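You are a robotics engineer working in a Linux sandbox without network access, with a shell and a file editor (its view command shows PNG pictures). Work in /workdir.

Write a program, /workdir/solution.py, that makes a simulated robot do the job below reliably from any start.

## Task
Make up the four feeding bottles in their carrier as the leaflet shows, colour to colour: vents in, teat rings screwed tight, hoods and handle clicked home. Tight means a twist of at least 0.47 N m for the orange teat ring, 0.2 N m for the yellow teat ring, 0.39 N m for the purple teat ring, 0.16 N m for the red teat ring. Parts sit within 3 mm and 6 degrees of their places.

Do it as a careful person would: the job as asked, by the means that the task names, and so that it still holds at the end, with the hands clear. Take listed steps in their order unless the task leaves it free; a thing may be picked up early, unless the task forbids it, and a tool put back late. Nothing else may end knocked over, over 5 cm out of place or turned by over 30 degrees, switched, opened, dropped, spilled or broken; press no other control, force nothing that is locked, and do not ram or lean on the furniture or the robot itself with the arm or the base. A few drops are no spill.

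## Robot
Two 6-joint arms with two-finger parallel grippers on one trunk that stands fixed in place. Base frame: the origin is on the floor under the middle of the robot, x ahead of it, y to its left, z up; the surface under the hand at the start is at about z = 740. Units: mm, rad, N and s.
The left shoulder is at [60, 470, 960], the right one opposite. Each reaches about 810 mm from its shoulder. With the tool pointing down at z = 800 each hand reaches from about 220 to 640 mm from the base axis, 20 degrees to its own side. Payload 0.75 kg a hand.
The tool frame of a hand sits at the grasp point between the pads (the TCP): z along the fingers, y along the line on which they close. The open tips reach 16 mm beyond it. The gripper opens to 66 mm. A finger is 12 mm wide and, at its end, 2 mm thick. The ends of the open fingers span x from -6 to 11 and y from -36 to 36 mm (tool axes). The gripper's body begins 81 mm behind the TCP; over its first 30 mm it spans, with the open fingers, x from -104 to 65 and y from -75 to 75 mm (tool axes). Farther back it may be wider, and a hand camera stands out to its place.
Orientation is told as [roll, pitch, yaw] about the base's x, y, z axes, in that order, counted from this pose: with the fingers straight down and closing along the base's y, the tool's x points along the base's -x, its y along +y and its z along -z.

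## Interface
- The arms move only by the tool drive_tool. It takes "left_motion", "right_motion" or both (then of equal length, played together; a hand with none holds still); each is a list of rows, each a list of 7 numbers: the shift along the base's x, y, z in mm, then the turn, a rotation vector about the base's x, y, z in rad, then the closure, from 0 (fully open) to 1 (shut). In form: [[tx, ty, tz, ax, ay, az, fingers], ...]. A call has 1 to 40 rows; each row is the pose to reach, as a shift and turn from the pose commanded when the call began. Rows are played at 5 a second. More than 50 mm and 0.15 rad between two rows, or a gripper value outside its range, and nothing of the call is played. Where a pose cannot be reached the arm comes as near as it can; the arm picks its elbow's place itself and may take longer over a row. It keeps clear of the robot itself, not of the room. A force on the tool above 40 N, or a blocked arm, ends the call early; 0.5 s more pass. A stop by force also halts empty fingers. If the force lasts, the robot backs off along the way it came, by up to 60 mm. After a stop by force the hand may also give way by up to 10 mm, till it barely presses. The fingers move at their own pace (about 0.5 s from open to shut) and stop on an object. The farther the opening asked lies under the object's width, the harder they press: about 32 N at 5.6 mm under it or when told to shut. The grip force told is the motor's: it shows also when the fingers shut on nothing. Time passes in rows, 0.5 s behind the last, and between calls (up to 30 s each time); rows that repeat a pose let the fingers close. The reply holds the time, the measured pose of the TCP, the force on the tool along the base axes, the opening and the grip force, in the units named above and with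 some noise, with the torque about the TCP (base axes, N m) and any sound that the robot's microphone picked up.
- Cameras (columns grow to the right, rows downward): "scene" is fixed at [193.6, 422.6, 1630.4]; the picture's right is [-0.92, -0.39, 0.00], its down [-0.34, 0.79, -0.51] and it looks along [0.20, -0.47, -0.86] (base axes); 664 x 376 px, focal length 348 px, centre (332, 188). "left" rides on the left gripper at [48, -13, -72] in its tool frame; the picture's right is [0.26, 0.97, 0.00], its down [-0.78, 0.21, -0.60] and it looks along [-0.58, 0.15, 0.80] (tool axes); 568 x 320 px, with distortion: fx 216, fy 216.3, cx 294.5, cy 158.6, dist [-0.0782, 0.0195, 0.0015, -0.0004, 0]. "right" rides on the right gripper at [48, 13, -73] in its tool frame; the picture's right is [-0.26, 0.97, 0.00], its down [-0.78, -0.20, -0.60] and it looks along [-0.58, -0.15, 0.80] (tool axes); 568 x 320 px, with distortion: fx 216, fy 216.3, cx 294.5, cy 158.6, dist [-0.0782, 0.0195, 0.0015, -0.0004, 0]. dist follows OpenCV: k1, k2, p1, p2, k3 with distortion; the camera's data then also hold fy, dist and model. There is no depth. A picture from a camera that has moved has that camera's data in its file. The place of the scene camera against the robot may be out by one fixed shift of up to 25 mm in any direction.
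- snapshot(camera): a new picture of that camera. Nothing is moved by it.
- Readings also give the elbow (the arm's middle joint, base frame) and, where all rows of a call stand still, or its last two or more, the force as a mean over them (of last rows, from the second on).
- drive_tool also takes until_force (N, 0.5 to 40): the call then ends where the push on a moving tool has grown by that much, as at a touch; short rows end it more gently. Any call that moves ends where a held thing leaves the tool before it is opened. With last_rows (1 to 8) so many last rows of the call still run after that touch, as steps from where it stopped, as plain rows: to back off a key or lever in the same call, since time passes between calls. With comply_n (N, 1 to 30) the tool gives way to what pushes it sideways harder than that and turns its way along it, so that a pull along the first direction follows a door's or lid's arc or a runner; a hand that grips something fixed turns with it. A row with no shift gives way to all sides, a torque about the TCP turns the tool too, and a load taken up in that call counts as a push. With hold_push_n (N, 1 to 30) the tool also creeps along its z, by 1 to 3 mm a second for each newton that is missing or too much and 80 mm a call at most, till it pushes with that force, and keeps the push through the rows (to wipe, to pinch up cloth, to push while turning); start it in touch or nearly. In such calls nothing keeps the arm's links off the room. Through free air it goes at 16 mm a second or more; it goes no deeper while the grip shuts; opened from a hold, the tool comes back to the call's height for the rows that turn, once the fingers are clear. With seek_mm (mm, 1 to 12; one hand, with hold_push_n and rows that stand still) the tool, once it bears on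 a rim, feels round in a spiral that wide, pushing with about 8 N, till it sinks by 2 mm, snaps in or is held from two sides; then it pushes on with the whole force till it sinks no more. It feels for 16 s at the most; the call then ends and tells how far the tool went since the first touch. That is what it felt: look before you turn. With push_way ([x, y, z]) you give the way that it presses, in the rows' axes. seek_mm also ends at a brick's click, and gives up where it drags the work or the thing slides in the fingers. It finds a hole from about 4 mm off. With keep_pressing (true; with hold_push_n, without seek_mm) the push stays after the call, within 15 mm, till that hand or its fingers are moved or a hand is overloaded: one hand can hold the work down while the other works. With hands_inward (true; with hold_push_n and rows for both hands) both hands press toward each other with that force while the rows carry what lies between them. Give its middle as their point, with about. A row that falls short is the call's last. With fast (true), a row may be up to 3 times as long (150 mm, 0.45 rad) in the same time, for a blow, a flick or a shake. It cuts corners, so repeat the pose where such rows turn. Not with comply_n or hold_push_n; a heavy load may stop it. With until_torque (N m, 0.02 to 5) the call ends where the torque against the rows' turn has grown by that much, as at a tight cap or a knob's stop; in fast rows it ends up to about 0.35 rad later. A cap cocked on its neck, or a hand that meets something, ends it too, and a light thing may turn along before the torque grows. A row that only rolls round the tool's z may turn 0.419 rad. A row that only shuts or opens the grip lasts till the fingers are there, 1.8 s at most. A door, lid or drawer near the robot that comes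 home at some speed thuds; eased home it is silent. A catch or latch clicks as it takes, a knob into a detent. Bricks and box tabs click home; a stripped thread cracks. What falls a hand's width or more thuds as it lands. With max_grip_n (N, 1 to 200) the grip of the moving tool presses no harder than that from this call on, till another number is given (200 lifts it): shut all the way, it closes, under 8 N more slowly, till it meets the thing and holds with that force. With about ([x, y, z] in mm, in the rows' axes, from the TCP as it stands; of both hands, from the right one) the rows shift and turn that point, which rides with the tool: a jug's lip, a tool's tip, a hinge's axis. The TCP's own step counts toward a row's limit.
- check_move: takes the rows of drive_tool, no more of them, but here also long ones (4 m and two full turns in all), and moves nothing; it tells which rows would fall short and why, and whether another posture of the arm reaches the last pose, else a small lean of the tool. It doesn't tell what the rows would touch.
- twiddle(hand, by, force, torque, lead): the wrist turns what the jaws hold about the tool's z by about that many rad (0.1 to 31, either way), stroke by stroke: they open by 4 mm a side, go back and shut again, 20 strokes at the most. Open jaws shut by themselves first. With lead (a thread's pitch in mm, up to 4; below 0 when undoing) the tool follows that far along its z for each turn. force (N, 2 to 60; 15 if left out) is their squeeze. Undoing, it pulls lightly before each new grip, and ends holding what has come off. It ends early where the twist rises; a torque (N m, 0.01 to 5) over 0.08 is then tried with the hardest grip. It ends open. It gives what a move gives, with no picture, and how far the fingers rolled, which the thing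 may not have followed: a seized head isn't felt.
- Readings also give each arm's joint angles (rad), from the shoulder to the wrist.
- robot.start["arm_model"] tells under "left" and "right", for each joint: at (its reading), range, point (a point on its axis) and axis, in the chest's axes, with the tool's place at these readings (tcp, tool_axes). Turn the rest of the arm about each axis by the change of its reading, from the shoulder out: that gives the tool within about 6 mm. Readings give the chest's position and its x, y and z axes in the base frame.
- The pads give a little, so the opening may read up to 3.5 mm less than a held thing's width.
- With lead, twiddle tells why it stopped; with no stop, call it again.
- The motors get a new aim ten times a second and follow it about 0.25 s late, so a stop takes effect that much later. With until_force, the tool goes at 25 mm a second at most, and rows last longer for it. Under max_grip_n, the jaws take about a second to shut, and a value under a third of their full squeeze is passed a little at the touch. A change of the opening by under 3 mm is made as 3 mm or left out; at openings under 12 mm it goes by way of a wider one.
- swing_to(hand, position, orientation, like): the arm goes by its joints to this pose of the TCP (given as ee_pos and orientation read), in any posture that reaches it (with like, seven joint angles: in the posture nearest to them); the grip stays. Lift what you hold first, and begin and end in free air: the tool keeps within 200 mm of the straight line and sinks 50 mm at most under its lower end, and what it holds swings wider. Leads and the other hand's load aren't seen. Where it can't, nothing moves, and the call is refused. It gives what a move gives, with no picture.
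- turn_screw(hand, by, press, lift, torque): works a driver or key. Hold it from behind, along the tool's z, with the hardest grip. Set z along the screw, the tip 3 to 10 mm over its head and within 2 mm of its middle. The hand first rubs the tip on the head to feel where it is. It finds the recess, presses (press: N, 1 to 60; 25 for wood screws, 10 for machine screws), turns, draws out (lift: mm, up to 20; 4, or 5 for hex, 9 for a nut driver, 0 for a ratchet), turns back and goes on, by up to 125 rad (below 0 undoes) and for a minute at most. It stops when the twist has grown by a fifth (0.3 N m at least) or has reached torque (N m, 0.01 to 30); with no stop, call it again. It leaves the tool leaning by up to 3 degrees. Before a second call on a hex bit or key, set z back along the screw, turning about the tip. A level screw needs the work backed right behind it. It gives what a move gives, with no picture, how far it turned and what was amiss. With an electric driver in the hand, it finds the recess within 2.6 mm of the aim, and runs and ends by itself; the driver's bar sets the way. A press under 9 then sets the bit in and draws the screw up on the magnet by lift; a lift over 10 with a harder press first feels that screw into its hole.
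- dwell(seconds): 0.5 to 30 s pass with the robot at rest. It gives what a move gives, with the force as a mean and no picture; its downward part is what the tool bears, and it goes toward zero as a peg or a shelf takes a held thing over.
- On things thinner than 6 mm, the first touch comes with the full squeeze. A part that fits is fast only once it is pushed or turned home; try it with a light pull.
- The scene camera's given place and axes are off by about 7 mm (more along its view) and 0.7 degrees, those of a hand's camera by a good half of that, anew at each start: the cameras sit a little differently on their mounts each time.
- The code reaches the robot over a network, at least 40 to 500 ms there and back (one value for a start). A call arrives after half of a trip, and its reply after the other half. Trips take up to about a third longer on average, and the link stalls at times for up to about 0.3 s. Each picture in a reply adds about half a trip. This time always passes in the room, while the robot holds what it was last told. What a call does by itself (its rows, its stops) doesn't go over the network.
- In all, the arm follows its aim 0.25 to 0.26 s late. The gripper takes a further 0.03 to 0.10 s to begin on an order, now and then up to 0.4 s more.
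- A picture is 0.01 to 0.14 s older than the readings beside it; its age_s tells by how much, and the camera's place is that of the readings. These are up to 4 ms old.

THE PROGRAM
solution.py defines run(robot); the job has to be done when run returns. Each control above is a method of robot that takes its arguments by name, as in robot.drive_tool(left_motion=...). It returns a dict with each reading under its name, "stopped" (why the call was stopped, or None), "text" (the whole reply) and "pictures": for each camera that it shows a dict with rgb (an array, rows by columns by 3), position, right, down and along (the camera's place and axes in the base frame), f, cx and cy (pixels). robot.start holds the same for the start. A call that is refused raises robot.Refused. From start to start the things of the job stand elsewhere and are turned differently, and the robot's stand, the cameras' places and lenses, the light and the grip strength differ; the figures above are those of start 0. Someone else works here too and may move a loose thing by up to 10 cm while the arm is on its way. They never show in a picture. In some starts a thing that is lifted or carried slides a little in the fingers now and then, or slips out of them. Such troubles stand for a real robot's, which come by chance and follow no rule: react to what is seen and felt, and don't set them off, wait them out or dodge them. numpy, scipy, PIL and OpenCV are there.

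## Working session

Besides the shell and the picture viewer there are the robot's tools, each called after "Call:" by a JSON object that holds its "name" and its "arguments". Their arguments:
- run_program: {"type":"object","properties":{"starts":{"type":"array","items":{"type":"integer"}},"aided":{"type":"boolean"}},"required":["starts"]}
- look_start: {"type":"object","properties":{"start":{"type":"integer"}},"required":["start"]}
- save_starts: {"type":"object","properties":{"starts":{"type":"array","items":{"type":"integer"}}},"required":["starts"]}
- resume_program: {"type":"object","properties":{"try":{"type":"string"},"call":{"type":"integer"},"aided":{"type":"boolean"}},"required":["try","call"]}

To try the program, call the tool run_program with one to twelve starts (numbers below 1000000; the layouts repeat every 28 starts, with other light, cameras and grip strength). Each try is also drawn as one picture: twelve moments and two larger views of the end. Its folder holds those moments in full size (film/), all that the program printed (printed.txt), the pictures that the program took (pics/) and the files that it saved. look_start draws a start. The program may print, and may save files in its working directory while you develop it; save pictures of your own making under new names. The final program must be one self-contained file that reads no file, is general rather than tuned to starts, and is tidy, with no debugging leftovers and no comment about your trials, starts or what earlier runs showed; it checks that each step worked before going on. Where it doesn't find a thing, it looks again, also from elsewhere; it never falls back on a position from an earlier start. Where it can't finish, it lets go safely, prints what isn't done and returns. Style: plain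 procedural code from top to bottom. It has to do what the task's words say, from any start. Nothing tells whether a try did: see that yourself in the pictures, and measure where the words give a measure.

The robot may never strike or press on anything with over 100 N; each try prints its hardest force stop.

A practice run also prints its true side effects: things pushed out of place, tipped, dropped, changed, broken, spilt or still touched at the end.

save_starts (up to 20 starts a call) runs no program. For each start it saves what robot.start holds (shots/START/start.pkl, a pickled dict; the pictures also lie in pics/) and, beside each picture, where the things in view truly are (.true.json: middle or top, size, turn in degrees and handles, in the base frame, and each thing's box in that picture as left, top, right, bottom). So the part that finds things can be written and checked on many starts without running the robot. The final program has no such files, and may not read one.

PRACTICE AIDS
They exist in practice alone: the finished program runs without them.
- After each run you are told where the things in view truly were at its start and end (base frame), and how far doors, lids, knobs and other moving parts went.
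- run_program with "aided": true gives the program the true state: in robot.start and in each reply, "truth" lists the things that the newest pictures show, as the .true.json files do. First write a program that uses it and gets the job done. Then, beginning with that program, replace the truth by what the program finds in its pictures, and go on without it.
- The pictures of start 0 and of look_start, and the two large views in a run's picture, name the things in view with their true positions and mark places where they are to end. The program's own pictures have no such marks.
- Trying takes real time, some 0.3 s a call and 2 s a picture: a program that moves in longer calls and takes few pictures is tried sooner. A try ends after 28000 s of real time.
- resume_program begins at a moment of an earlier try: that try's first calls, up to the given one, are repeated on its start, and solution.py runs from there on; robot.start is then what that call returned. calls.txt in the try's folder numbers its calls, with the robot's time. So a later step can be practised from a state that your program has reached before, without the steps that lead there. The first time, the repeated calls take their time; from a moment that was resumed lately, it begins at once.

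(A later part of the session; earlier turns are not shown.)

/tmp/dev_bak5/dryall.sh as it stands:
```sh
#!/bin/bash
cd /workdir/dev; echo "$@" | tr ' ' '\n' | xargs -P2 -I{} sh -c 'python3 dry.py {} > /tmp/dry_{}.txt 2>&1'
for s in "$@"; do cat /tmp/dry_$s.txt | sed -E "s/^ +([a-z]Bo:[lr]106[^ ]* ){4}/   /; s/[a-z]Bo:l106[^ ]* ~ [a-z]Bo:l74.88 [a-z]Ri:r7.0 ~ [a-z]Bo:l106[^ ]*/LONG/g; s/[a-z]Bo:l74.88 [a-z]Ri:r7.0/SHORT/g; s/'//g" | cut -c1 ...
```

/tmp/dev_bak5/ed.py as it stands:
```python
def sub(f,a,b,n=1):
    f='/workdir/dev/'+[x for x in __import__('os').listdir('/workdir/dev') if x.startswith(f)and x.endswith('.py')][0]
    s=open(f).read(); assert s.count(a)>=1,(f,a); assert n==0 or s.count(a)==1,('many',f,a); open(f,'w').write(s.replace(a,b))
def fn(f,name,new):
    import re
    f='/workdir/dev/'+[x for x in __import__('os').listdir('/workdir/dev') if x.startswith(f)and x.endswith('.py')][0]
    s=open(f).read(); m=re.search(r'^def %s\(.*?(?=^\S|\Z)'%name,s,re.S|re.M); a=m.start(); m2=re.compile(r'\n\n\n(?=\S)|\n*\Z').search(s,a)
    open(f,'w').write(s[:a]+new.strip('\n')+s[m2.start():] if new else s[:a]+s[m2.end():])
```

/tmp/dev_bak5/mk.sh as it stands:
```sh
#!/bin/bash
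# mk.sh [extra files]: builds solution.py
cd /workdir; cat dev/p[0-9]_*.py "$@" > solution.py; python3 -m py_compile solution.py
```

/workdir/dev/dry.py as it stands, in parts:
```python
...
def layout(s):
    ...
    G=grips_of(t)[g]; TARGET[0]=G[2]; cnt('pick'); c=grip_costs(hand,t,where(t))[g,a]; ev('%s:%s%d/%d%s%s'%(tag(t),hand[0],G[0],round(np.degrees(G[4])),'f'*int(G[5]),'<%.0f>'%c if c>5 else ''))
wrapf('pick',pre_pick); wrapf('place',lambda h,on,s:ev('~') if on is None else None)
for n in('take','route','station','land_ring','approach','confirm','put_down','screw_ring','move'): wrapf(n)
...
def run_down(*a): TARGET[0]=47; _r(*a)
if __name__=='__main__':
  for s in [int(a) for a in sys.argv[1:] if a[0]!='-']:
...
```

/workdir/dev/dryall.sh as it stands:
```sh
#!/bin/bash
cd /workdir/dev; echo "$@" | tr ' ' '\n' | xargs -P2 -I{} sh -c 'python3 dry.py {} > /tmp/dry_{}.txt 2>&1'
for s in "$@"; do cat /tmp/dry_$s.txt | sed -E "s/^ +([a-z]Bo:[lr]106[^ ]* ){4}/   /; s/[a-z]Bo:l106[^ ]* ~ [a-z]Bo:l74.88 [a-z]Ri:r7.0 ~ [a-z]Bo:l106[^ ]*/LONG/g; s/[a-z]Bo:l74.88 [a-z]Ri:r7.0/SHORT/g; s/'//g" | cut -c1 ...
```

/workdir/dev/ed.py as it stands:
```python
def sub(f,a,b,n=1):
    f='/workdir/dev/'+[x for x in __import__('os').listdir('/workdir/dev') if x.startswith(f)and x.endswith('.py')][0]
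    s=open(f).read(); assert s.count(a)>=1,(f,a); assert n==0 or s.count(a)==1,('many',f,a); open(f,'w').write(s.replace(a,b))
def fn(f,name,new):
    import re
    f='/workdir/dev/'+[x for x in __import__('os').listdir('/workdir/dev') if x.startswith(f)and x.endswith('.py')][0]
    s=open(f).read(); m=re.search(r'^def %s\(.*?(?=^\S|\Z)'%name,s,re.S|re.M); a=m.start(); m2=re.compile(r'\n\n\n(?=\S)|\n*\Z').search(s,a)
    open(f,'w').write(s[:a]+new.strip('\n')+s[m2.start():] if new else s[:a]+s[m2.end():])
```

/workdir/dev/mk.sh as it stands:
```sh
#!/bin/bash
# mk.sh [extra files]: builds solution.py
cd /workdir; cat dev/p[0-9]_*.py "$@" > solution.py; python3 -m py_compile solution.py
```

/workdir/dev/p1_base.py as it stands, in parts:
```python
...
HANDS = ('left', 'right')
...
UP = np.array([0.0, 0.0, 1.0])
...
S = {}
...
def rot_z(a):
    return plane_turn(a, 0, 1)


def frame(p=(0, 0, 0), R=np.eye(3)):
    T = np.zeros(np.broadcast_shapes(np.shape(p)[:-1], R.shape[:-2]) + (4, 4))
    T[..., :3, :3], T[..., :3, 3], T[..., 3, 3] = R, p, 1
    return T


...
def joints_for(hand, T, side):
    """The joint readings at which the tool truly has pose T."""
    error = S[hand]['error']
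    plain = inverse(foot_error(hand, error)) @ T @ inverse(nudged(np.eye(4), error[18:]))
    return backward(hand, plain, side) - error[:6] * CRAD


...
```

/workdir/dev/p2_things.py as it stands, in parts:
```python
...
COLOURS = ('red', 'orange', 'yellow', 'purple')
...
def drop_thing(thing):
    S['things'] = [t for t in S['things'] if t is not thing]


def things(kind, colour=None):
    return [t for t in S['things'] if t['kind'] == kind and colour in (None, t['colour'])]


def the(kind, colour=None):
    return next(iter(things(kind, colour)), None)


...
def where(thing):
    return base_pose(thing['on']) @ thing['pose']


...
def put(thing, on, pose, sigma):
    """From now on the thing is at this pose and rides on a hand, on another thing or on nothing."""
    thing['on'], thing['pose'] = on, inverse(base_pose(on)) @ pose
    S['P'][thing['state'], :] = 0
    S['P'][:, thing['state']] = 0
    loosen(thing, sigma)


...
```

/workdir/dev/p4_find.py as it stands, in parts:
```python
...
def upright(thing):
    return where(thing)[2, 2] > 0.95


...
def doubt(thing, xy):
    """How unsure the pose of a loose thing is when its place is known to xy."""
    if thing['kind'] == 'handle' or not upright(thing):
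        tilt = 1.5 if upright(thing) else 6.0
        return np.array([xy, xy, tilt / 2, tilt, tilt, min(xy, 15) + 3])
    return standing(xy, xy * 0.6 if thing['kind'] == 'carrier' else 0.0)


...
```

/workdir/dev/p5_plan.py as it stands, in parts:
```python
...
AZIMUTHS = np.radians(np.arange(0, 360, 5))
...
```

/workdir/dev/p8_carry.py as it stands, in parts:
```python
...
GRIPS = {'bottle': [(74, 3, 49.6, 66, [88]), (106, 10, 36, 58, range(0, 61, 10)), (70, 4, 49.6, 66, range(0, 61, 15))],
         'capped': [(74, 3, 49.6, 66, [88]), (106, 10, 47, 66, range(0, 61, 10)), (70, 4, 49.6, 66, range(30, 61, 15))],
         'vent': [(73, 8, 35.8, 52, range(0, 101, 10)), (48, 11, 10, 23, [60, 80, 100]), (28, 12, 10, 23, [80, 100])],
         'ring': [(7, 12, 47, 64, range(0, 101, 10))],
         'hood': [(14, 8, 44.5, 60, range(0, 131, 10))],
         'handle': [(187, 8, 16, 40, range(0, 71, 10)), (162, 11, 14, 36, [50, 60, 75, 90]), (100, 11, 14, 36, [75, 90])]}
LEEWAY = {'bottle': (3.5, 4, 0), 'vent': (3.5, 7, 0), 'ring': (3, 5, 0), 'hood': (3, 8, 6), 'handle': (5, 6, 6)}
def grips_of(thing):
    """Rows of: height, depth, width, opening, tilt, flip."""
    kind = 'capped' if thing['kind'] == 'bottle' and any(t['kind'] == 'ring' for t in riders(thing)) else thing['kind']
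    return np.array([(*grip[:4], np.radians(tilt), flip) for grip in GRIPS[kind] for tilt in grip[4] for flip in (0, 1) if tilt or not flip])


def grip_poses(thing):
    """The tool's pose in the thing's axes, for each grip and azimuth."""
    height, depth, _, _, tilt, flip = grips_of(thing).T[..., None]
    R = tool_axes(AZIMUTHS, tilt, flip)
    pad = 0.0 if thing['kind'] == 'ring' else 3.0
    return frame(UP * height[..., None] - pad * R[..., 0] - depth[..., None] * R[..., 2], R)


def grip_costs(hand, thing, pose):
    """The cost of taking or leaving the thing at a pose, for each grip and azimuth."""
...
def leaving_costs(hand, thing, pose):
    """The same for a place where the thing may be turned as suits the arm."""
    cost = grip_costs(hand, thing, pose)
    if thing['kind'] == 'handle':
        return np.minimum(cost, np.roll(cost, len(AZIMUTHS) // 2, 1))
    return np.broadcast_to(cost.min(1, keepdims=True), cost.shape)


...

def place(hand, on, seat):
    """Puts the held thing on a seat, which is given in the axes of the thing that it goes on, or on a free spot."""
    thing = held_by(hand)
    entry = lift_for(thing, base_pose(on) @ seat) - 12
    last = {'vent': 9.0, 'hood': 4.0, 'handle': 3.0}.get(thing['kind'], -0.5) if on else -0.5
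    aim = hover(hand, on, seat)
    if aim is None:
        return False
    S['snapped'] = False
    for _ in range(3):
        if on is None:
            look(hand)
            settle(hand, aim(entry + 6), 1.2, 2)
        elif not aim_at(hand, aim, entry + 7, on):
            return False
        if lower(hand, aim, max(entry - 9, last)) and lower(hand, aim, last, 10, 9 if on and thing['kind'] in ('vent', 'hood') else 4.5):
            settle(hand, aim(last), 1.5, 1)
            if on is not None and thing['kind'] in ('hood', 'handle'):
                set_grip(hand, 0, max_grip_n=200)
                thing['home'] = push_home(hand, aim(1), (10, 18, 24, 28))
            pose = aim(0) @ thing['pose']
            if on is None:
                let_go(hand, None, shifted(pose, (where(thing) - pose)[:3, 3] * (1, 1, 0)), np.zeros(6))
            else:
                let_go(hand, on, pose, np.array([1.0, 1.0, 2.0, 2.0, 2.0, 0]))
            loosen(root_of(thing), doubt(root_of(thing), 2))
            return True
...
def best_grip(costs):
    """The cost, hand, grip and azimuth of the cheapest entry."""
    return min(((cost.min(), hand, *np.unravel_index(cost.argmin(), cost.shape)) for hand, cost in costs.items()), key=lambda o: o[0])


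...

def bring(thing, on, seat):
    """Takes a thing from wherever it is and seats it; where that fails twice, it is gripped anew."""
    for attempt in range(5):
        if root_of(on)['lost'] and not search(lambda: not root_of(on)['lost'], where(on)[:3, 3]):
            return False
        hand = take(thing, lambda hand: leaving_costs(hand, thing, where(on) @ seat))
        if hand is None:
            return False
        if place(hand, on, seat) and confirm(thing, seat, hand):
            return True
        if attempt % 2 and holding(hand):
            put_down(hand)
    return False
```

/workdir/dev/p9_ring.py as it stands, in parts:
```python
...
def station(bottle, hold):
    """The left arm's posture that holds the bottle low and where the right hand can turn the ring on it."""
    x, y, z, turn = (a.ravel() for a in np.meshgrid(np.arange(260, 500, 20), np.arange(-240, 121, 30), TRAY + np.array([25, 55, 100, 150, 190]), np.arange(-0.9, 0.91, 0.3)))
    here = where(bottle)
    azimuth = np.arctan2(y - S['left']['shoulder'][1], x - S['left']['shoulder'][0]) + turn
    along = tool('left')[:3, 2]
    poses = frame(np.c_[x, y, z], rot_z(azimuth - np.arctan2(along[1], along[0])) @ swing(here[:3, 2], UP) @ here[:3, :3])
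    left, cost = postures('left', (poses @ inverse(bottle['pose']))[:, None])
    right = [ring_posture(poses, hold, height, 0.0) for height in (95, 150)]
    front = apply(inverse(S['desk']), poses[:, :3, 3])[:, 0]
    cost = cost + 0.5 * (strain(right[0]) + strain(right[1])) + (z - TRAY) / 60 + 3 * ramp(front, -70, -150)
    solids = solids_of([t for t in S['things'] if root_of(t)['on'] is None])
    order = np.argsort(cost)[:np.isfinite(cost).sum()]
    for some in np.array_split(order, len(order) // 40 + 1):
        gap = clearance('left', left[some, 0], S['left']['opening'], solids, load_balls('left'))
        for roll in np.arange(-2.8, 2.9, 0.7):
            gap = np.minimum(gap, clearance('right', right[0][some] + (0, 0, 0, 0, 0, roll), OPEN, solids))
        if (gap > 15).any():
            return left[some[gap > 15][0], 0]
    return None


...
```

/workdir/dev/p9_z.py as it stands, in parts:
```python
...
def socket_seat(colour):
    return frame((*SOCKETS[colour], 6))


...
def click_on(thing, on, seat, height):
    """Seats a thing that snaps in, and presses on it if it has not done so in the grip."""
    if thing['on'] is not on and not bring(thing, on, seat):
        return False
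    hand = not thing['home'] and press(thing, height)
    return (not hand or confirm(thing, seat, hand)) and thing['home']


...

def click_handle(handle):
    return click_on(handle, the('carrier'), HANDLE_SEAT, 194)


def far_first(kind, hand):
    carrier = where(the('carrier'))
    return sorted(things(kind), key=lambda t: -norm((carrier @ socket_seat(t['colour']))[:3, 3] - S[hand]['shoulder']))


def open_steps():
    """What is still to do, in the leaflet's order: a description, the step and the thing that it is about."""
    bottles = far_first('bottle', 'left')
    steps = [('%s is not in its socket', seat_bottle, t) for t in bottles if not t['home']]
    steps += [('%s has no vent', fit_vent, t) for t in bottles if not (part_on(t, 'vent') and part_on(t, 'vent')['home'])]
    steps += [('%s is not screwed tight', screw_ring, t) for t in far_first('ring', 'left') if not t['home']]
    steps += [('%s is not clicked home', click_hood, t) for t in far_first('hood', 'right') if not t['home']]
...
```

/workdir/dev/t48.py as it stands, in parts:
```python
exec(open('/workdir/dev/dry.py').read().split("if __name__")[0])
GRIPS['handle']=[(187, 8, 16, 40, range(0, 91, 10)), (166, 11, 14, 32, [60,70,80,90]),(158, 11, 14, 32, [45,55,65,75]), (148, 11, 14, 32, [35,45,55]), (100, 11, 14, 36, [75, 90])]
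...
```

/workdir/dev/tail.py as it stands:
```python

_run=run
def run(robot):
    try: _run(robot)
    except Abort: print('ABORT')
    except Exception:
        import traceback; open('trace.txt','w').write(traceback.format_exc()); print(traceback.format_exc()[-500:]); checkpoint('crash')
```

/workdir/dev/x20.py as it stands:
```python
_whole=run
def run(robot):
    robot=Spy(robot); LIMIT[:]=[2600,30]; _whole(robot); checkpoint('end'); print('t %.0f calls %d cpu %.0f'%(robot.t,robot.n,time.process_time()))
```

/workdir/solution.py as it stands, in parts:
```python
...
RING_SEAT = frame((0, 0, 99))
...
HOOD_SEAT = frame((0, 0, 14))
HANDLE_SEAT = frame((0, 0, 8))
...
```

```bash
cd /workdir/dev; cat > t49.py <<'EOF'
exec(open('/workdir/dev/dry.py').read().split("if __name__")[0])
GRIPS['handle']=[(187, 8, 16, 40, range(60, 101, 10))]
for s in (22,14,10,24):
    layout(s)
    car=the('carrier'); h=the('handle')
    for c in COLOURS:
        b=the('bottle',c); put(b,car,where(car)@socket_seat(c),np.zeros(6))
        r=the('ring',c); put(r,b,where(b)@RING_SEAT,np.zeros(6))
        put(the('hood',c),r,where(r)@HOOD_SEAT,np.zeros(6))
    for v in things('vent'): drop_thing(v)
    G=grips_of(h); nm=lambda g:'%d/%d%s'%(G[g,0],round(np.degrees(G[g,4])),'f'*int(G[g,5]))
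    P=grip_poses(h); goal=where(car)@HANDLE_SEAT
    a=grip_costs('right',h,where(h)); b=grip_costs('right',h,goal)
    print(s,goal[:3,3],goal[:3,1])
    for g in range(len(G)):
        for az in (18,54):
            T=goal@P[g,az]
            if T[:2,2]@(T[:2,3]-S['right']['shoulder'][:2])<0: continue
            if s==22: print(nm(g),az,a[g,[18,54]],b[g,az],T[:3,2],joints_for('right',T,1),joints_for('right',T,-1))
            else: print(nm(g),a[g,[18,54]],round(b[g,az],1),end='; ')
EOF
python3 t49.py
```

```text
22 [537. 122. 748.] [-0.02  1.    0.  ]
187/60 18 [1.48  inf] inf [-0.02  0.87 -0.5 ] [ 0.71  1.25  0.2   0.87  1.06 -1.06] [ 0.71  1.25  0.2  -2.28 -1.06  2.08]
187/60f 18 [1.38  inf] inf [-0.02  0.87 -0.5 ] [0.71 1.25 0.2  0.87 1.06 2.07] [ 0.71  1.25  0.2  -2.27 -1.06 -1.07]
187/70 18 [1.72  inf] inf [-0.02  0.94 -0.34] [ 0.69  1.3   0.2   1.09  0.98 -1.22] [ 0.69  1.3   0.2  -2.06 -0.98  1.92]
187/70f 18 [1.7 inf] inf [-0.02  0.94 -0.34] [0.69 1.31 0.2  1.09 0.98 1.91] [ 0.69  1.31  0.2  -2.05 -0.98 -1.23]
187/80 18 [1.75  inf] inf [-0.02  0.98 -0.17] [ 0.68  1.35  0.2   1.33  0.93 -1.41] [ 0.68  1.35  0.2  -1.81 -0.93  1.73]
187/80f 18 [inf inf] inf [-0.02  0.98 -0.17] [0.68 1.36 0.2  1.34 0.93 1.72] [ 0.68  1.36  0.2  -1.8  -0.93 -1.42]
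187/90 18 [1.8 inf] inf [-0.02  1.   -0.  ] [ 0.67  1.41  0.2   1.6   0.91 -1.62] [ 0.67  1.41  0.2  -1.54 -0.91  1.53]
187/90f 18 [inf inf] inf [-0.02  1.   -0.  ] [0.67 1.42 0.2  1.61 0.91 1.51] [ 0.67  1.42  0.2  -1.54 -0.91 -1.63]
187/100 18 [20.82   inf] inf [-0.02  0.98  0.17] [ 0.68  1.47  0.2   1.86  0.95 -1.82] [ 0.68  1.47  0.2  -1.28 -0.95  1.32]
187/100f 18 [inf inf] inf [-0.02  0.98  0.17] [0.68 1.48 0.2  1.86 0.95 1.31] [ 0.68  1.48  0.2  -1.28 -0.95 -1.83]
14 [480. 118. 748.] [1.   0.03 0.  ]
187/60 [1.51  inf] inf; 187/60f [1.36  inf] inf; 187/70 [1.72  inf] inf; 187/70f [1.56  inf] inf; 187/80 [1.77  inf] inf; 187/80f [inf inf] inf; 187/90 [1.84  inf] inf; 187/90f [inf inf] inf; 187/100 [20.87   inf] inf; 187/100f [inf inf] inf; 10 [443. 131. 748.] [1.   0.05 0.  ]
187/60 [1.53  inf] inf; 187/60f [1.41  inf] inf; 187/70 [1.66  inf] inf; 187/70f [2.15  inf] inf; 187/80 [1.69  inf] inf; 187/80f [inf inf] inf; 187/90 [1.75  inf] inf; 187/90f [inf inf] inf; 187/100 [20.78   inf] inf; 187/100f [inf inf] inf; 24 [357. 116. 748.] [ 0.98 -0.17  0.  ]
187/60 [1.5 inf] inf; 187/60f [1.35  inf] inf; 187/70 [1.75  inf] inf; 187/70f [2.06  inf] inf; 187/80 [1.8 inf] inf; 187/80f [inf inf] inf; 187/90 [1.86  inf] inf; 187/90f [inf inf] inf; 187/100 [21.36   inf] inf; 187/100f [inf inf] inf; 
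```

```bash
cd /workdir/dev; cat > /tmp/e4.py <<'EOF'
from ed import *
sub('p8',"[(187, 8, 16, 40, range(0, 71, 10)), (162, 11, 14, 36, [50, 60, 75, 90]), (100, 11, 14, 36, [75, 90])]","[(187, 8, 16, 40, range(0, 91, 10)), (158, 12, 14, 32, [45, 55, 65]), (146, 12, 14, 32, [35, 45]), (100, 12, 14, 32, [90])]")
sub('p8',"def place(hand, on, seat):","def place(hand, on, seat, click=False):")
sub('p8',"            if on is not None and thing['kind'] in ('hood', 'handle'):\n","            if click:\n")
sub('p8',"def bring(thing, on, seat):","def bring(thing, on, seat, click=False):")
sub('p8',"if place(hand, on, seat) and confirm","if place(hand, on, seat, click) and confirm")
sub('p9_z',"not bring(thing, on, seat):","not bring(thing, on, seat, True):")
fn('p9_z','click_handle','''
def click_handle(handle):
    """Where no hand can both take the handle and set it in the right way round, it first stands it in turned."""
    def cost(seat):
        return best_grip({hand: taking[hand] + leaving_costs(hand, handle, where(carrier) @ seat) for hand in HANDS})[0]

    carrier = the('carrier')
    if handle['on'] is None and upright(handle):
        taking = {hand: grip_costs(hand, handle, where(handle)) for hand in HANDS}
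        if cost(HANDLE_SEAT) > 8:
            turned = min((HANDLE_SEAT @ frame(3 * UP, rot_z(a)) for a in AZIMUTHS[3:36:3]), key=cost)
            if cost(turned) < 8 and bring(handle, carrier, turned):
                put(handle, None, where(handle), doubt(handle, 2))
    return click_on(handle, carrier, HANDLE_SEAT, 194)
''')
EOF
PYTHONPATH=/workdir/dev python3 /tmp/e4.py; sed -i 's/lambda h,on,s:ev/lambda h,on,s,*c:ev/' dry.py; ./dryall.sh 22 14 10 24
```

```text
== 22 OK {pick: 27, call: 411, t: 1059, look: 203, swing: 12} cpu 75
   Ve:l73/40f Ve:l73/20 Ve:l73/80 Ve:l73/100 LONG SHORT rBo:l74/88<8> rRi:r7/0 SHORT oHo:r14/0 ~ oHo:l14/20 pHo:r14/10 ~ pHo:l14/0 yHo:r14/0 ~ yHo:l14/30 rHo:r14/50 Ha:r187/80 Ha:l187/50f
== 14 OK {pick: 26, call: 402, t: 1062, look: 198, swing: 16} cpu 82
   Ve:l73/20 Ve:l73/10 Ve:l73/70 Ve:l73/70 LONG SHORT LONG SHORT pHo:l14/40f rHo:r14/50 oHo:r14/50 yHo:r14/40f Ha:r187/60f Ha:l187/20
== 10 OK {pick: 27, call: 416, t: 1095, look: 205, swing: 16} cpu 74
   Ve:l73/10 Ve:l73/80f Ve:l73/70 Ve:l73/80 LONG SHORT LONG SHORT pHo:r14/0 ~ pHo:l14/30 rHo:r14/50 oHo:r14/50 yHo:r14/30 Ha:r187/50 Ha:l187/0
== 24 OK {pick: 26, call: 403, t: 1064, look: 200, swing: 12} cpu 82
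   Ve:l73/0 Ve:l73/80f Ve:l73/70 Ve:l73/80 LONG SHORT LONG SHORT pHo:l14/40f rHo:r14/40f oHo:r14/30f yHo:r14/20f Ha:r187/40 Ha:l187/0
```

```bash
cd /workdir; dev/mk.sh dev/dbg.py dev/x20.py dev/tail.py; rm -rf /tmp/dev_bak6; cp -r dev /tmp/dev_bak6; df -h /workdir | tail -1
```

```text
/dev/vda        252G  4.7G   77G   6% /
```

Call:
{"name": "run_program", "arguments": {"starts": [22,3,16,25,14,9,4,17,10,2,27,12], "aided": true}}

```text
start 22: the program ran to its end; ended at 1273 s after 948 calls; force stops 0; side effects: none; picture: runs/027_start22/film.png
truly, at the start (base frame, mm): bottle carrier middle [537.0, 122.0, 758.0], turned -89.0 degrees; orange banded bottle middle [505.0, 366.0, 800.0], turned -88.0 degrees; vent tube middle [396.0, 494.0, 781.0], turned 92.0 degrees; yellow banded bottle middle [501.0, 497.0, 800.0], turned -88.0 degrees; vent tube middle [464.0, 402.0, 755.0], turned -156.0 degrees; purple banded bottle middle [507.0, 300.0, 800.0], turned -88.0 degrees; vent tube middle [396.0, 376.0, 755.0], turned 90.0 degrees; red banded bottle middle [503.0, 432.0, 800.0], turned -88.0 degrees; vent tube middle [402.0, 296.0, 781.0], turned 92.0 degrees; orange teat ring middle [400.0, -100.0, 772.0], turned 81.0 degrees; orange hood middle [463.0, -244.0, 768.0], turned 81.0 degrees; yellow teat ring middle [380.0, -231.0, 772.0], turned 81.0 degrees; yellow hood middle [473.0, -178.0, 768.0], turned 81.0 degrees; purple teat ring middle [409.0, -35.0, 772.0], turned 81.0 degrees; purple hood middle [483.0, -113.0, 768.0], turned 81.0 degrees; red teat ring middle [390.0, -166.0, 772.0], turned 81.0 degrees
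truly, at the end (base frame, mm): bottle carrier middle [536.0, 121.0, 758.0], turned -88.0 degrees; orange banded bottle middle [581.0, 166.0, 802.0], turned -124.0 degrees; vent tube middle [581.0, 166.0, 825.0], turned 78.0 degrees; yellow banded bottle middle [583.0, 76.0, 802.0], turned -127.0 degrees; vent tube middle [490.0, 165.0, 825.0], turned 119.0 degrees; purple banded bottle middle [490.0, 164.0, 802.0], turned -91.0 degrees; vent tube middle [494.0, 73.0, 825.0], turned 28.0 degrees; red banded bottle middle [494.0, 74.0, 802.0], turned -123.0 degrees; vent tube middle [583.0, 75.0, 825.0], turned -150.0 degrees; orange teat ring middle [581.0, 166.0, 874.0], turned 16.0 degrees; orange hood middle [581.0, 166.0, 883.0], turned 125.0 degrees; yellow teat ring middle [583.0, 76.0, 874.0], turned 65.0 degrees; yellow hood middle [583.0, 76.0, 883.0], turned 100.0 degrees; purple teat ring middle [490.0, 164.0, 874.0], turned 88.0 degrees; purple hood middle [490.0, 164.0, 883.0], turned 111.0 degrees; red teat ring middle [494.0, 74.0, 874.0], turned 56.0 degrees
t 1273 calls 948 cpu 146

start 3: the program ran to its end; ended at 1246 s after 882 calls; force stops 0; side effects: none; picture: runs/027_start3/film.png
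truly, at the start (base frame, mm): bottle carrier middle [412.0, 12.0, 758.0], turned 173.0 degrees; orange banded bottle middle [482.0, 253.0, 800.0], turned -91.0 degrees; vent tube middle [386.0, 426.0, 757.0], turned -169.0 degrees; yellow banded bottle middle [484.0, 385.0, 800.0], turned -91.0 degrees; vent tube middle [378.0, 322.0, 781.0], turned 89.0 degrees; purple banded bottle middle [480.0, 187.0, 800.0], turned -91.0 degrees; vent tube middle [379.0, 283.0, 755.0], turned -81.0 degrees; red banded bottle middle [483.0, 319.0, 800.0], turned -91.0 degrees; vent tube middle [375.0, 190.0, 781.0], turned 89.0 degrees; orange teat ring middle [397.0, -240.0, 772.0], turned 83.0 degrees; orange hood middle [465.0, -381.0, 768.0], turned 83.0 degrees; yellow teat ring middle [381.0, -371.0, 772.0], turned 83.0 degrees; yellow hood middle [473.0, -316.0, 768.0], turned 83.0 degrees; purple teat ring middle [405.0, -174.0, 772.0], turned 83.0 degrees; purple hood middle [481.0, -250.0, 768.0], turned 83.0 degrees; red teat ring middle [389.0, -305.0, 772.0], turned 83.0 degrees
truly, at the end (base frame, mm): bottle carrier middle [412.0, 12.0, 758.0], turned 173.0 degrees; orange banded bottle middle [451.0, -38.0, 802.0], turned -73.0 degrees; vent tube middle [463.0, 52.0, 825.0], turned 34.0 degrees; yellow banded bottle middle [362.0, -29.0, 802.0], turned -142.0 degrees; vent tube middle [362.0, -29.0, 825.0], turned 32.0 degrees; purple banded bottle middle [463.0, 52.0, 802.0], turned -103.0 degrees; vent tube middle [373.0, 64.0, 825.0], turned 62.0 degrees; red banded bottle middle [373.0, 63.0, 802.0], turned -104.0 degrees; vent tube middle [450.0, -37.0, 825.0], turned 75.0 degrees; orange teat ring middle [451.0, -38.0, 874.0], turned 132.0 degrees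; orange hood middle [451.0, -38.0, 884.0], turned 76.0 degrees; yellow teat ring middle [362.0, -29.0, 874.0], turned 156.0 degrees; yellow hood middle [362.0, -29.0, 883.0], turned 80.0 degrees; purple teat ring middle [463.0, 52.0, 874.0], turned 63.0 degrees; purple hood middle [463.0, 52.0, 883.0], turned -150.0 degrees; red teat ring middle [373.0, 63.0, 874.0], turned 74.0 degrees
t 1246 calls 882 cpu 135

start 16: the program ran to its end; ended at 1417 s after 907 calls; force stops 0; side effects: none; picture: runs/027_start16/film.png
truly, at the start (base frame, mm): bottle carrier middle [440.0, -38.0, 758.0], turned 107.0 degrees; orange banded bottle middle [441.0, 203.0, 800.0], turned -96.0 degrees; vent tube middle [387.0, 326.0, 755.0], turned -174.0 degrees; yellow banded bottle middle [454.0, 335.0, 800.0], turned -96.0 degrees; vent tube middle [369.0, 397.0, 757.0], turned -139.0 degrees; purple banded bottle middle [434.0, 138.0, 800.0], turned -96.0 degrees; vent tube middle [336.0, 250.0, 755.0], turned -148.0 degrees; red banded bottle middle [448.0, 269.0, 800.0], turned -96.0 degrees; vent tube middle [330.0, 148.0, 781.0], turned 84.0 degrees; orange teat ring middle [349.0, -309.0, 772.0], turned 102.0 degrees; orange hood middle [458.0, -421.0, 768.0], turned 102.0 degrees; yellow teat ring middle [376.0, -438.0, 772.0], turned 102.0 degrees; yellow hood middle [445.0, -356.0, 768.0], turned 102.0 degrees; purple teat ring middle [336.0, -244.0, 772.0], turned 102.0 degrees; purple hood middle [431.0, -292.0, 768.0], turned 102.0 degrees; red teat ring middle [363.0, -373.0, 772.0], turned 102.0 degrees
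truly, at the end (base frame, mm): bottle carrier middle [440.0, -40.0, 758.0], turned 106.0 degrees; orange banded bottle middle [410.0, -98.0, 802.0], turned -124.0 degrees; vent tube middle [382.0, -11.0, 825.0], turned 8.0 degrees; yellow banded bottle middle [382.0, -10.0, 802.0], turned -135.0 degrees; vent tube middle [473.0, 17.0, 825.0], turned 63.0 degrees; purple banded bottle middle [497.0, -70.0, 802.0], turned -131.0 degrees; vent tube middle [410.0, -97.0, 825.0], turned 47.0 degrees; red banded bottle middle [472.0, 16.0, 802.0], turned -114.0 degrees; vent tube middle [497.0, -71.0, 825.0], turned 99.0 degrees; orange teat ring middle [410.0, -98.0, 874.0], turned -3.0 degrees; orange hood middle [410.0, -98.0, 883.0], turned 147.0 degrees; yellow teat ring middle [382.0, -10.0, 874.0], turned 84.0 degrees; yellow hood middle [382.0, -10.0, 883.0], turned 108.0 degrees; purple teat ring middle [497.0, -70.0, 874.0], turned 16.0 degrees; purple hood middle [497.0, -70.0, 883.0], turned -145.0 degrees; red teat ring middle [472.0, 16.0, 874.0], turned 67.0 degrees
t 1417 calls 907 cpu 139

start 25: the program ran to its end; ended at 1405 s after 884 calls; force stops 0; side effects: none; picture: runs/027_start25/film.png
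truly, at the start (base frame, mm): bottle carrier middle [428.0, -18.0, 758.0], turned -82.0 degrees; orange banded bottle middle [481.0, 211.0, 800.0], turned -97.0 degrees; vent tube middle [413.0, 363.0, 755.0], turned 44.0 degrees; yellow banded bottle middle [498.0, 342.0, 800.0], turned -97.0 degrees; vent tube middle [404.0, 318.0, 755.0], turned -90.0 degrees; purple banded bottle middle [473.0, 146.0, 800.0], turned -97.0 degrees; vent tube middle [337.0, 211.0, 755.0], turned 165.0 degrees; red banded bottle middle [489.0, 277.0, 800.0], turned -97.0 degrees; vent tube middle [368.0, 159.0, 781.0], turned 83.0 degrees; orange teat ring middle [345.0, -269.0, 772.0], turned 90.0 degrees; orange hood middle [428.0, -401.0, 768.0], turned 90.0 degrees; yellow teat ring middle [344.0, -401.0, 772.0], turned 90.0 degrees; yellow hood middle [428.0, -335.0, 768.0], turned 90.0 degrees; purple teat ring middle [345.0, -203.0, 772.0], turned 90.0 degrees; purple hood middle [429.0, -269.0, 768.0], turned 90.0 degrees; red teat ring middle [344.0, -335.0, 772.0], turned 90.0 degrees
truly, at the end (base frame, mm): bottle carrier middle [426.0, -20.0, 758.0], turned -82.0 degrees; orange banded bottle middle [464.0, 32.0, 802.0], turned -108.0 degrees; vent tube middle [377.0, 20.0, 825.0], turned 42.0 degrees; yellow banded bottle middle [478.0, -58.0, 802.0], turned -112.0 degrees; vent tube middle [464.0, 32.0, 825.0], turned 57.0 degrees; purple banded bottle middle [377.0, 19.0, 802.0], turned -101.0 degrees; vent tube middle [388.0, -69.0, 825.0], turned 82.0 degrees; red banded bottle middle [388.0, -70.0, 802.0], turned -68.0 degrees; vent tube middle [479.0, -58.0, 825.0], turned 119.0 degrees; orange teat ring middle [464.0, 32.0, 874.0], turned 14.0 degrees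; orange hood middle [464.0, 32.0, 883.0], turned 23.0 degrees; yellow teat ring middle [478.0, -58.0, 874.0], turned 174.0 degrees; yellow hood middle [478.0, -58.0, 883.0], turned 68.0 degrees; purple teat ring middle [377.0, 19.0, 874.0], turned 33.0 degrees; purple hood middle [377.0, 19.0, 883.0], turned -152.0 degrees; red teat ring middle [388.0, -70.0, 874.0], turned 161.0 degrees
t 1405 calls 884 cpu 139

start 14: the program ran to its end; ended at 1526 s after 905 calls; force stops 0; side effects: none; picture: runs/027_start14/film.png
truly, at the start (base frame, mm): bottle carrier middle [480.0, 118.0, 758.0], turned -178.0 degrees; orange banded bottle middle [451.0, 340.0, 800.0], turned -88.0 degrees; vent tube middle [342.0, 469.0, 781.0], turned 92.0 degrees; yellow banded bottle middle [447.0, 472.0, 800.0], turned -88.0 degrees; vent tube middle [325.0, 398.0, 755.0], turned 10.0 degrees; purple banded bottle middle [453.0, 274.0, 800.0], turned -88.0 degrees; vent tube middle [373.0, 326.0, 755.0], turned 156.0 degrees; red banded bottle middle [449.0, 406.0, 800.0], turned -88.0 degrees; vent tube middle [349.0, 271.0, 781.0], turned 92.0 degrees; orange teat ring middle [320.0, -115.0, 772.0], turned 89.0 degrees; orange hood middle [402.0, -248.0, 768.0], turned 89.0 degrees; yellow teat ring middle [318.0, -247.0, 772.0], turned 89.0 degrees; yellow hood middle [403.0, -182.0, 768.0], turned 89.0 degrees; purple teat ring middle [320.0, -49.0, 772.0], turned 89.0 degrees; purple hood middle [404.0, -116.0, 768.0], turned 89.0 degrees; red teat ring middle [319.0, -181.0, 772.0], turned 89.0 degrees
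truly, at the end (base frame, mm): bottle carrier middle [477.0, 121.0, 758.0], turned -179.0 degrees; orange banded bottle middle [524.0, 78.0, 802.0], turned -123.0 degrees; vent tube middle [522.0, 167.0, 825.0], turned 72.0 degrees; yellow banded bottle middle [433.0, 77.0, 802.0], turned -145.0 degrees; vent tube middle [434.0, 77.0, 825.0], turned 16.0 degrees; purple banded bottle middle [522.0, 166.0, 802.0], turned -90.0 degrees; vent tube middle [433.0, 164.0, 825.0], turned 44.0 degrees; red banded bottle middle [433.0, 165.0, 802.0], turned -118.0 degrees; vent tube middle [523.0, 77.0, 825.0], turned 130.0 degrees; orange teat ring middle [524.0, 78.0, 874.0], turned -7.0 degrees; orange hood middle [524.0, 78.0, 884.0], turned 114.0 degrees; yellow teat ring middle [433.0, 77.0, 874.0], turned 59.0 degrees; yellow hood middle [433.0, 77.0, 883.0], turned 178.0 degrees; purple teat ring middle [522.0, 166.0, 874.0], turned 21.0 degrees; purple hood middle [522.0, 166.0, 883.0], turned 113.0 degrees; red teat ring middle [433.0, 165.0, 874.0], turned 33.0 degrees
t 1526 calls 905 cpu 154

start 9: the program ran to its end; ended at 1401 s after 862 calls; force stops 0; side effects: none; picture: runs/027_start9/film.png
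truly, at the start (base frame, mm): bottle carrier middle [499.0, -39.0, 758.0], turned 17.0 degrees; orange banded bottle middle [468.0, 210.0, 800.0], turned -95.0 degrees; vent tube middle [407.0, 363.0, 755.0], turned 57.0 degrees; yellow banded bottle middle [501.0, 351.0, 800.0], turned -138.0 degrees; vent tube middle [367.0, 306.0, 755.0], turned 58.0 degrees; purple banded bottle middle [462.0, 145.0, 800.0], turned -95.0 degrees; vent tube middle [347.0, 222.0, 755.0], turned -126.0 degrees; red banded bottle middle [473.0, 276.0, 800.0], turned -95.0 degrees; vent tube middle [357.0, 153.0, 781.0], turned 85.0 degrees; orange teat ring middle [381.0, -290.0, 772.0], turned 82.0 degrees; orange hood middle [445.0, -432.0, 768.0], turned 82.0 degrees; yellow teat ring middle [362.0, -420.0, 772.0], turned 82.0 degrees; yellow hood middle [454.0, -367.0, 768.0], turned 82.0 degrees; purple teat ring middle [390.0, -224.0, 772.0], turned 82.0 degrees; purple hood middle [464.0, -302.0, 768.0], turned 82.0 degrees; red teat ring middle [371.0, -355.0, 772.0], turned 82.0 degrees
truly, at the end (base frame, mm): bottle carrier middle [500.0, -40.0, 758.0], turned 17.0 degrees; orange banded bottle middle [445.0, -8.0, 802.0], turned -113.0 degrees; vent tube middle [470.0, -94.0, 825.0], turned 53.0 degrees; yellow banded bottle middle [531.0, 17.0, 802.0], turned -127.0 degrees; vent tube middle [557.0, -69.0, 825.0], turned 69.0 degrees; purple banded bottle middle [471.0, -94.0, 802.0], turned -89.0 degrees; vent tube middle [532.0, 17.0, 825.0], turned -44.0 degrees; red banded bottle middle [557.0, -69.0, 802.0], turned -128.0 degrees; vent tube middle [445.0, -8.0, 825.0], turned 96.0 degrees; orange teat ring middle [445.0, -8.0, 874.0], turned 80.0 degrees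; orange hood middle [445.0, -8.0, 884.0], turned 38.0 degrees; yellow teat ring middle [531.0, 17.0, 874.0], turned 50.0 degrees; yellow hood middle [531.0, 17.0, 883.0], turned 77.0 degrees; purple teat ring middle [471.0, -94.0, 874.0], turned 27.0 degrees; purple hood middle [471.0, -94.0, 883.0], turned -178.0 degrees; red teat ring middle [557.0, -69.0, 874.0], turned 30.0 degrees
t 1401 calls 862 cpu 135

start 4: the program ran to its end; ended at 1669 s after 899 calls; force stops 0; side effects: none; picture: runs/027_start4/film.png
truly, at the start (base frame, mm): bottle carrier middle [506.0, -37.0, 758.0], turned -1.0 degrees; orange banded bottle middle [581.0, 225.0, 800.0], turned -91.0 degrees; vent tube middle [443.0, 377.0, 756.0], turned -74.0 degrees; yellow banded bottle middle [583.0, 357.0, 800.0], turned -91.0 degrees; vent tube middle [432.0, 317.0, 757.0], turned -69.0 degrees; purple banded bottle middle [581.0, 159.0, 800.0], turned -91.0 degrees; vent tube middle [441.0, 234.0, 756.0], turned -77.0 degrees; red banded bottle middle [582.0, 291.0, 800.0], turned -91.0 degrees; vent tube middle [476.0, 160.0, 781.0], turned 89.0 degrees; orange teat ring middle [461.0, -274.0, 772.0], turned 96.0 degrees; orange hood middle [558.0, -396.0, 768.0], turned 96.0 degrees; yellow teat ring middle [474.0, -405.0, 772.0], turned 96.0 degrees; yellow hood middle [551.0, -331.0, 768.0], turned 96.0 degrees; purple teat ring middle [454.0, -208.0, 772.0], turned 96.0 degrees; purple hood middle [544.0, -265.0, 768.0], turned 96.0 degrees; red teat ring middle [467.0, -339.0, 772.0], turned 96.0 degrees
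truly, at the end (base frame, mm): bottle carrier middle [504.0, -34.0, 758.0], turned 0.0 degrees; orange banded bottle middle [459.0, 10.0, 802.0], turned -118.0 degrees; vent tube middle [458.0, 11.0, 825.0], turned -12.0 degrees; yellow banded bottle middle [550.0, 11.0, 802.0], turned -109.0 degrees; vent tube middle [461.0, -79.0, 825.0], turned 74.0 degrees; purple banded bottle middle [461.0, -79.0, 802.0], turned -101.0 degrees; vent tube middle [550.0, 12.0, 825.0], turned 25.0 degrees; red banded bottle middle [551.0, -79.0, 802.0], turned 23.0 degrees; vent tube middle [551.0, -80.0, 825.0], turned 125.0 degrees; orange teat ring middle [459.0, 10.0, 874.0], turned 122.0 degrees; orange hood middle [459.0, 10.0, 884.0], turned 77.0 degrees; yellow teat ring middle [550.0, 11.0, 874.0], turned 38.0 degrees; yellow hood middle [550.0, 11.0, 883.0], turned 65.0 degrees; purple teat ring middle [461.0, -79.0, 874.0], turned 121.0 degrees; purple hood middle [461.0, -79.0, 883.0], turned 112.0 degrees; red teat ring middle [551.0, -79.0, 874.0], turned 134.0 degrees
t 1669 calls 899 cpu 111

start 17: the program ran to its end; ended at 965 s after 709 calls; force stops 0; side effects: feed bottle orange is still touched; feed ring orange is still touched; picture: runs/027_start17/film.png
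truly, at the start (base frame, mm): bottle carrier middle [545.0, 37.0, 758.0], turned 94.0 degrees; orange banded bottle middle [530.0, 252.0, 800.0], turned -90.0 degrees; vent tube middle [368.0, 453.0, 751.0], turned 160.0 degrees; yellow banded bottle middle [530.0, 384.0, 800.0], turned -90.0 degrees; vent tube middle [452.0, 357.0, 755.0], turned 68.0 degrees; purple banded bottle middle [530.0, 186.0, 800.0], turned -90.0 degrees; vent tube middle [425.0, 252.0, 781.0], turned 90.0 degrees; red banded bottle middle [530.0, 318.0, 800.0], turned -90.0 degrees; vent tube middle [425.0, 186.0, 781.0], turned 90.0 degrees; orange teat ring middle [440.0, -193.0, 772.0], turned 86.0 degrees; orange hood middle [514.0, -331.0, 768.0], turned 86.0 degrees; yellow teat ring middle [430.0, -324.0, 772.0], turned 86.0 degrees; yellow hood middle [519.0, -265.0, 768.0], turned 86.0 degrees; purple teat ring middle [445.0, -127.0, 772.0], turned 86.0 degrees; purple hood middle [524.0, -199.0, 768.0], turned 86.0 degrees; red teat ring middle [435.0, -258.0, 772.0], turned 86.0 degrees
truly, at the end (base frame, mm): bottle carrier middle [548.0, 37.0, 758.0], turned 93.0 degrees; orange banded bottle middle [492.0, -118.0, 841.0], turned 179.0 degrees; vent tube middle [501.0, 78.0, 825.0], turned 30.0 degrees; yellow banded bottle middle [501.0, 78.0, 802.0], turned -122.0 degrees; vent tube middle [596.0, -4.0, 825.0], turned -111.0 degrees; purple banded bottle middle [595.0, -5.0, 802.0], turned 113.0 degrees; vent tube middle [590.0, 84.0, 825.0], turned -164.0 degrees; red banded bottle middle [590.0, 83.0, 802.0], turned -116.0 degrees; vent tube middle [482.0, -103.0, 855.0], turned -73.0 degrees; orange teat ring middle [460.0, -71.0, 886.0], turned 45.0 degrees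; orange hood middle [514.0, -331.0, 768.0], turned 86.0 degrees; yellow teat ring middle [430.0, -324.0, 772.0], turned 86.0 degrees; yellow hood middle [519.0, -265.0, 768.0], turned 86.0 degrees; purple teat ring middle [595.0, -5.0, 874.0], turned -71.0 degrees; purple hood middle [524.0, -199.0, 768.0], turned 86.0 degrees; red teat ring middle [590.0, 83.0, 874.0], turned 46.0 degrees
ABORT

start 10: the program ran to its end; ended at 1530 s after 960 calls; force stops 1, the hardest at 58 N; side effects: none; picture: runs/027_start10/film.png
truly, at the start (base frame, mm): bottle carrier middle [443.0, 131.0, 758.0], turned -177.0 degrees; orange banded bottle middle [496.0, 361.0, 800.0], turned -88.0 degrees; vent tube middle [349.0, 482.0, 756.0], turned -106.0 degrees; yellow banded bottle middle [504.0, 502.0, 800.0], turned -3.0 degrees; vent tube middle [396.0, 389.0, 755.0], turned -59.0 degrees; purple banded bottle middle [499.0, 295.0, 800.0], turned -88.0 degrees; vent tube middle [423.0, 495.0, 755.0], turned -30.0 degrees; red banded bottle middle [493.0, 426.0, 800.0], turned -88.0 degrees; vent tube middle [394.0, 290.0, 781.0], turned 92.0 degrees; orange teat ring middle [407.0, -111.0, 772.0], turned 73.0 degrees; orange hood middle [448.0, -262.0, 768.0], turned 73.0 degrees; yellow teat ring middle [368.0, -237.0, 772.0], turned 73.0 degrees; yellow hood middle [468.0, -199.0, 768.0], turned 73.0 degrees; purple teat ring middle [426.0, -48.0, 772.0], turned 73.0 degrees; purple hood middle [487.0, -136.0, 768.0], turned 73.0 degrees; red teat ring middle [387.0, -174.0, 772.0], turned 73.0 degrees
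truly, at the end (base frame, mm): bottle carrier middle [445.0, 134.0, 758.0], turned -178.0 degrees; orange banded bottle middle [492.0, 91.0, 802.0], turned -111.0 degrees; vent tube middle [489.0, 182.0, 825.0], turned 44.0 degrees; yellow banded bottle middle [403.0, 88.0, 802.0], turned -61.0 degrees; vent tube middle [400.0, 178.0, 825.0], turned 47.0 degrees; purple banded bottle middle [489.0, 181.0, 802.0], turned -70.0 degrees; vent tube middle [402.0, 88.0, 825.0], turned -8.0 degrees; red banded bottle middle [399.0, 179.0, 802.0], turned -124.0 degrees; vent tube middle [492.0, 92.0, 825.0], turned 87.0 degrees; orange teat ring middle [492.0, 91.0, 874.0], turned 137.0 degrees; orange hood middle [492.0, 91.0, 883.0], turned 108.0 degrees; yellow teat ring middle [403.0, 88.0, 874.0], turned 118.0 degrees; yellow hood middle [403.0, 88.0, 883.0], turned -163.0 degrees; purple teat ring middle [489.0, 181.0, 874.0], turned 75.0 degrees; purple hood middle [489.0, 181.0, 884.0], turned 100.0 degrees; red teat ring middle [399.0, 179.0, 874.0], turned 67.0 degrees
t 1530 calls 960 cpu 150

start 2: the program ran to its end; ended at 969 s after 707 calls; force stops 0; side effects: none; picture: runs/027_start2/film.png
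truly, at the start (base frame, mm): bottle carrier middle [344.0, 133.0, 758.0], turned -98.0 degrees; orange banded bottle middle [419.0, 355.0, 800.0], turned -91.0 degrees; vent tube middle [294.0, 482.0, 755.0], turned 158.0 degrees; yellow banded bottle middle [420.0, 487.0, 800.0], turned -91.0 degrees; vent tube middle [353.0, 503.0, 759.0], turned 17.0 degrees; purple banded bottle middle [418.0, 289.0, 800.0], turned -91.0 degrees; vent tube middle [336.0, 360.0, 755.0], turned -31.0 degrees; red banded bottle middle [419.0, 421.0, 800.0], turned -91.0 degrees; vent tube middle [313.0, 291.0, 781.0], turned 89.0 degrees; orange teat ring middle [299.0, -101.0, 772.0], turned 86.0 degrees; orange hood middle [373.0, -239.0, 768.0], turned 86.0 degrees; yellow teat ring middle [289.0, -233.0, 772.0], turned 86.0 degrees; yellow hood middle [378.0, -173.0, 768.0], turned 86.0 degrees; purple teat ring middle [304.0, -35.0, 772.0], turned 86.0 degrees; purple hood middle [383.0, -108.0, 768.0], turned 86.0 degrees; red teat ring middle [294.0, -167.0, 772.0], turned 86.0 degrees
truly, at the end (base frame, mm): bottle carrier middle [342.0, 134.0, 758.0], turned -99.0 degrees; orange banded bottle middle [605.0, 130.0, 766.0], turned -180.0 degrees; vent tube middle [304.0, 187.0, 825.0], turned 17.0 degrees; yellow banded bottle middle [379.0, 84.0, 802.0], turned -144.0 degrees; vent tube middle [281.0, 271.0, 781.0], turned -151.0 degrees; purple banded bottle middle [304.0, 187.0, 802.0], turned -115.0 degrees; vent tube middle [291.0, 96.0, 825.0], turned 83.0 degrees; red banded bottle middle [291.0, 95.0, 802.0], turned -146.0 degrees; vent tube middle [379.0, 85.0, 825.0], turned 73.0 degrees; orange teat ring middle [299.0, -101.0, 772.0], turned 86.0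 degrees; orange hood middle [373.0, -239.0, 768.0], turned 86.0 degrees; yellow teat ring middle [379.0, 84.0, 874.0], turned 46.0 degrees; yellow hood middle [378.0, -173.0, 768.0], turned 86.0 degrees; purple teat ring middle [304.0, -35.0, 772.0], turned 86.0 degrees; purple hood middle [383.0, -108.0, 768.0], turned 86.0 degrees; red teat ring middle [294.0, -167.0, 772.0], turned 86.0 degrees
Not done: the orange bottle is not in its socket
Not done: the orange bottle has no vent
Not done: the orange ring is not screwed tight
Not done: the red ring is not screwed tight
Not done: the purple ring is not screwed tight
Not done: the orange hood is not clicked home
Not done: the purple hood is not clicked home
Not done: the yellow hood is not clicked home
Not done: the red hood is not clicked home
Not done: the handle is not clicked home
t 969 calls 707 cpu 150

start 27: the program ran to its end; ended at 1530 s after 927 calls; force stops 3, the hardest at 44 N; side effects: feed handle is still touched; picture: runs/027_start27/film.png
truly, at the start (base frame, mm): bottle carrier middle [545.0, 19.0, 758.0], turned -94.0 degrees; orange banded bottle middle [502.0, 240.0, 800.0], turned -92.0 degrees; vent tube middle [356.0, 366.0, 757.0], turned -83.0 degrees; yellow banded bottle middle [506.0, 372.0, 800.0], turned -92.0 degrees; vent tube middle [438.0, 326.0, 755.0], turned 19.0 degrees; purple banded bottle middle [499.0, 174.0, 800.0], turned -92.0 degrees; vent tube middle [353.0, 293.0, 757.0], turned -107.0 degrees; red banded bottle middle [504.0, 306.0, 800.0], turned -92.0 degrees; vent tube middle [395.0, 178.0, 781.0], turned 88.0 degrees; orange teat ring middle [453.0, -220.0, 772.0], turned 72.0 degrees; orange hood middle [491.0, -371.0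, 768.0], turned 72.0 degrees; yellow teat ring middle [411.0, -345.0, 772.0], turned 72.0 degrees; yellow hood middle [512.0, -309.0, 768.0], turned 72.0 degrees; purple teat ring middle [474.0, -157.0, 772.0], turned 72.0 degrees; purple hood middle [533.0, -246.0, 768.0], turned 72.0 degrees; red teat ring middle [432.0, -282.0, 772.0], turned 72.0 degrees
truly, at the end (base frame, mm): bottle carrier middle [543.0, 19.0, 758.0], turned -93.0 degrees; purple banded bottle middle [500.0, 67.0, 802.0], turned -86.0 degrees; carrier handle middle [543.0, 14.0, 1008.0], turned -91.0 degrees; hood tray middle [481.0, -32.0, 921.0], turned -57.0 degrees; bottle tray middle [454.0, 275.0, 762.0], turned -92.0 degrees; feeding bottle leaflet middle [806.0, 31.0, 873.0], turned -80.0 degrees
ABORT

start 12: the program ran to its end; ended at 1641 s after 1002 calls; force stops 0; side effects: none; picture: runs/027_start12/film.png
truly, at the start (base frame, mm): bottle carrier middle [492.0, -45.0, 758.0], turned 1.0 degrees; orange banded bottle middle [495.0, 221.0, 800.0], turned -77.0 degrees; vent tube middle [371.0, 341.0, 755.0], turned 87.0 degrees; yellow banded bottle middle [464.0, 349.0, 800.0], turned -77.0 degrees; vent tube middle [322.0, 301.0, 757.0], turned -90.0 degrees; purple banded bottle middle [510.0, 156.0, 800.0], turned -77.0 degrees; vent tube middle [393.0, 196.0, 781.0], turned 103.0 degrees; red banded bottle middle [480.0, 285.0, 800.0], turned -77.0 degrees; vent tube middle [408.0, 132.0, 781.0], turned 103.0 degrees; orange teat ring middle [390.0, -276.0, 772.0], turned 95.0 degrees; orange hood middle [485.0, -401.0, 768.0], turned 95.0 degrees; yellow teat ring middle [401.0, -408.0, 772.0], turned 95.0 degrees; yellow hood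 middle [479.0, -335.0, 768.0], turned 95.0 degrees; purple teat ring middle [384.0, -211.0, 772.0], turned 95.0 degrees; purple hood middle [474.0, -269.0, 768.0], turned 95.0 degrees; red teat ring middle [396.0, -342.0, 772.0], turned 95.0 degrees
truly, at the end (base frame, mm): bottle carrier middle [571.0, -29.0, 758.0], turned 14.0 degrees; orange banded bottle middle [323.0, 388.0, 770.0], turned -129.0 degrees; vent tube middle [343.0, 376.0, 772.0], turned -116.0 degrees; yellow banded bottle middle [604.0, 24.0, 802.0], turned -11.0 degrees; vent tube middle [603.0, 24.0, 825.0], turned 36.0 degrees; purple banded bottle middle [538.0, -84.0, 802.0], turned -63.0 degrees; vent tube middle [626.0, -64.0, 825.0], turned 135.0 degrees; red banded bottle middle [626.0, -63.0, 802.0], turned -140.0 degrees; vent tube middle [539.0, -84.0, 825.0], turned 22.0 degrees; orange teat ring middle [384.0, 350.0, 779.0], turned 52.0 degrees; orange hood middle [485.0, -401.0, 768.0], turned 95.0 degrees; yellow teat ring middle [604.0, 24.0, 874.0], turned 71.0 degrees; yellow hood middle [479.0, -335.0, 768.0], turned 95.0 degrees; purple teat ring middle [538.0, -84.0, 874.0], turned 42.0 degrees; purple hood middle [474.0, -269.0, 768.0], turned 95.0 degrees; red teat ring middle [626.0, -63.0, 874.0], turned 81.0 degrees
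Not done: the orange bottle is not in its socket
Not done: the orange bottle has no vent
Not done: the yellow hood is not clicked home
Not done: the red hood is not clicked home
Not done: the orange hood is not clicked home
Not done: the purple hood is not clicked home
Not done: the handle is not clicked home
t 1641 calls 1002 cpu 200
```

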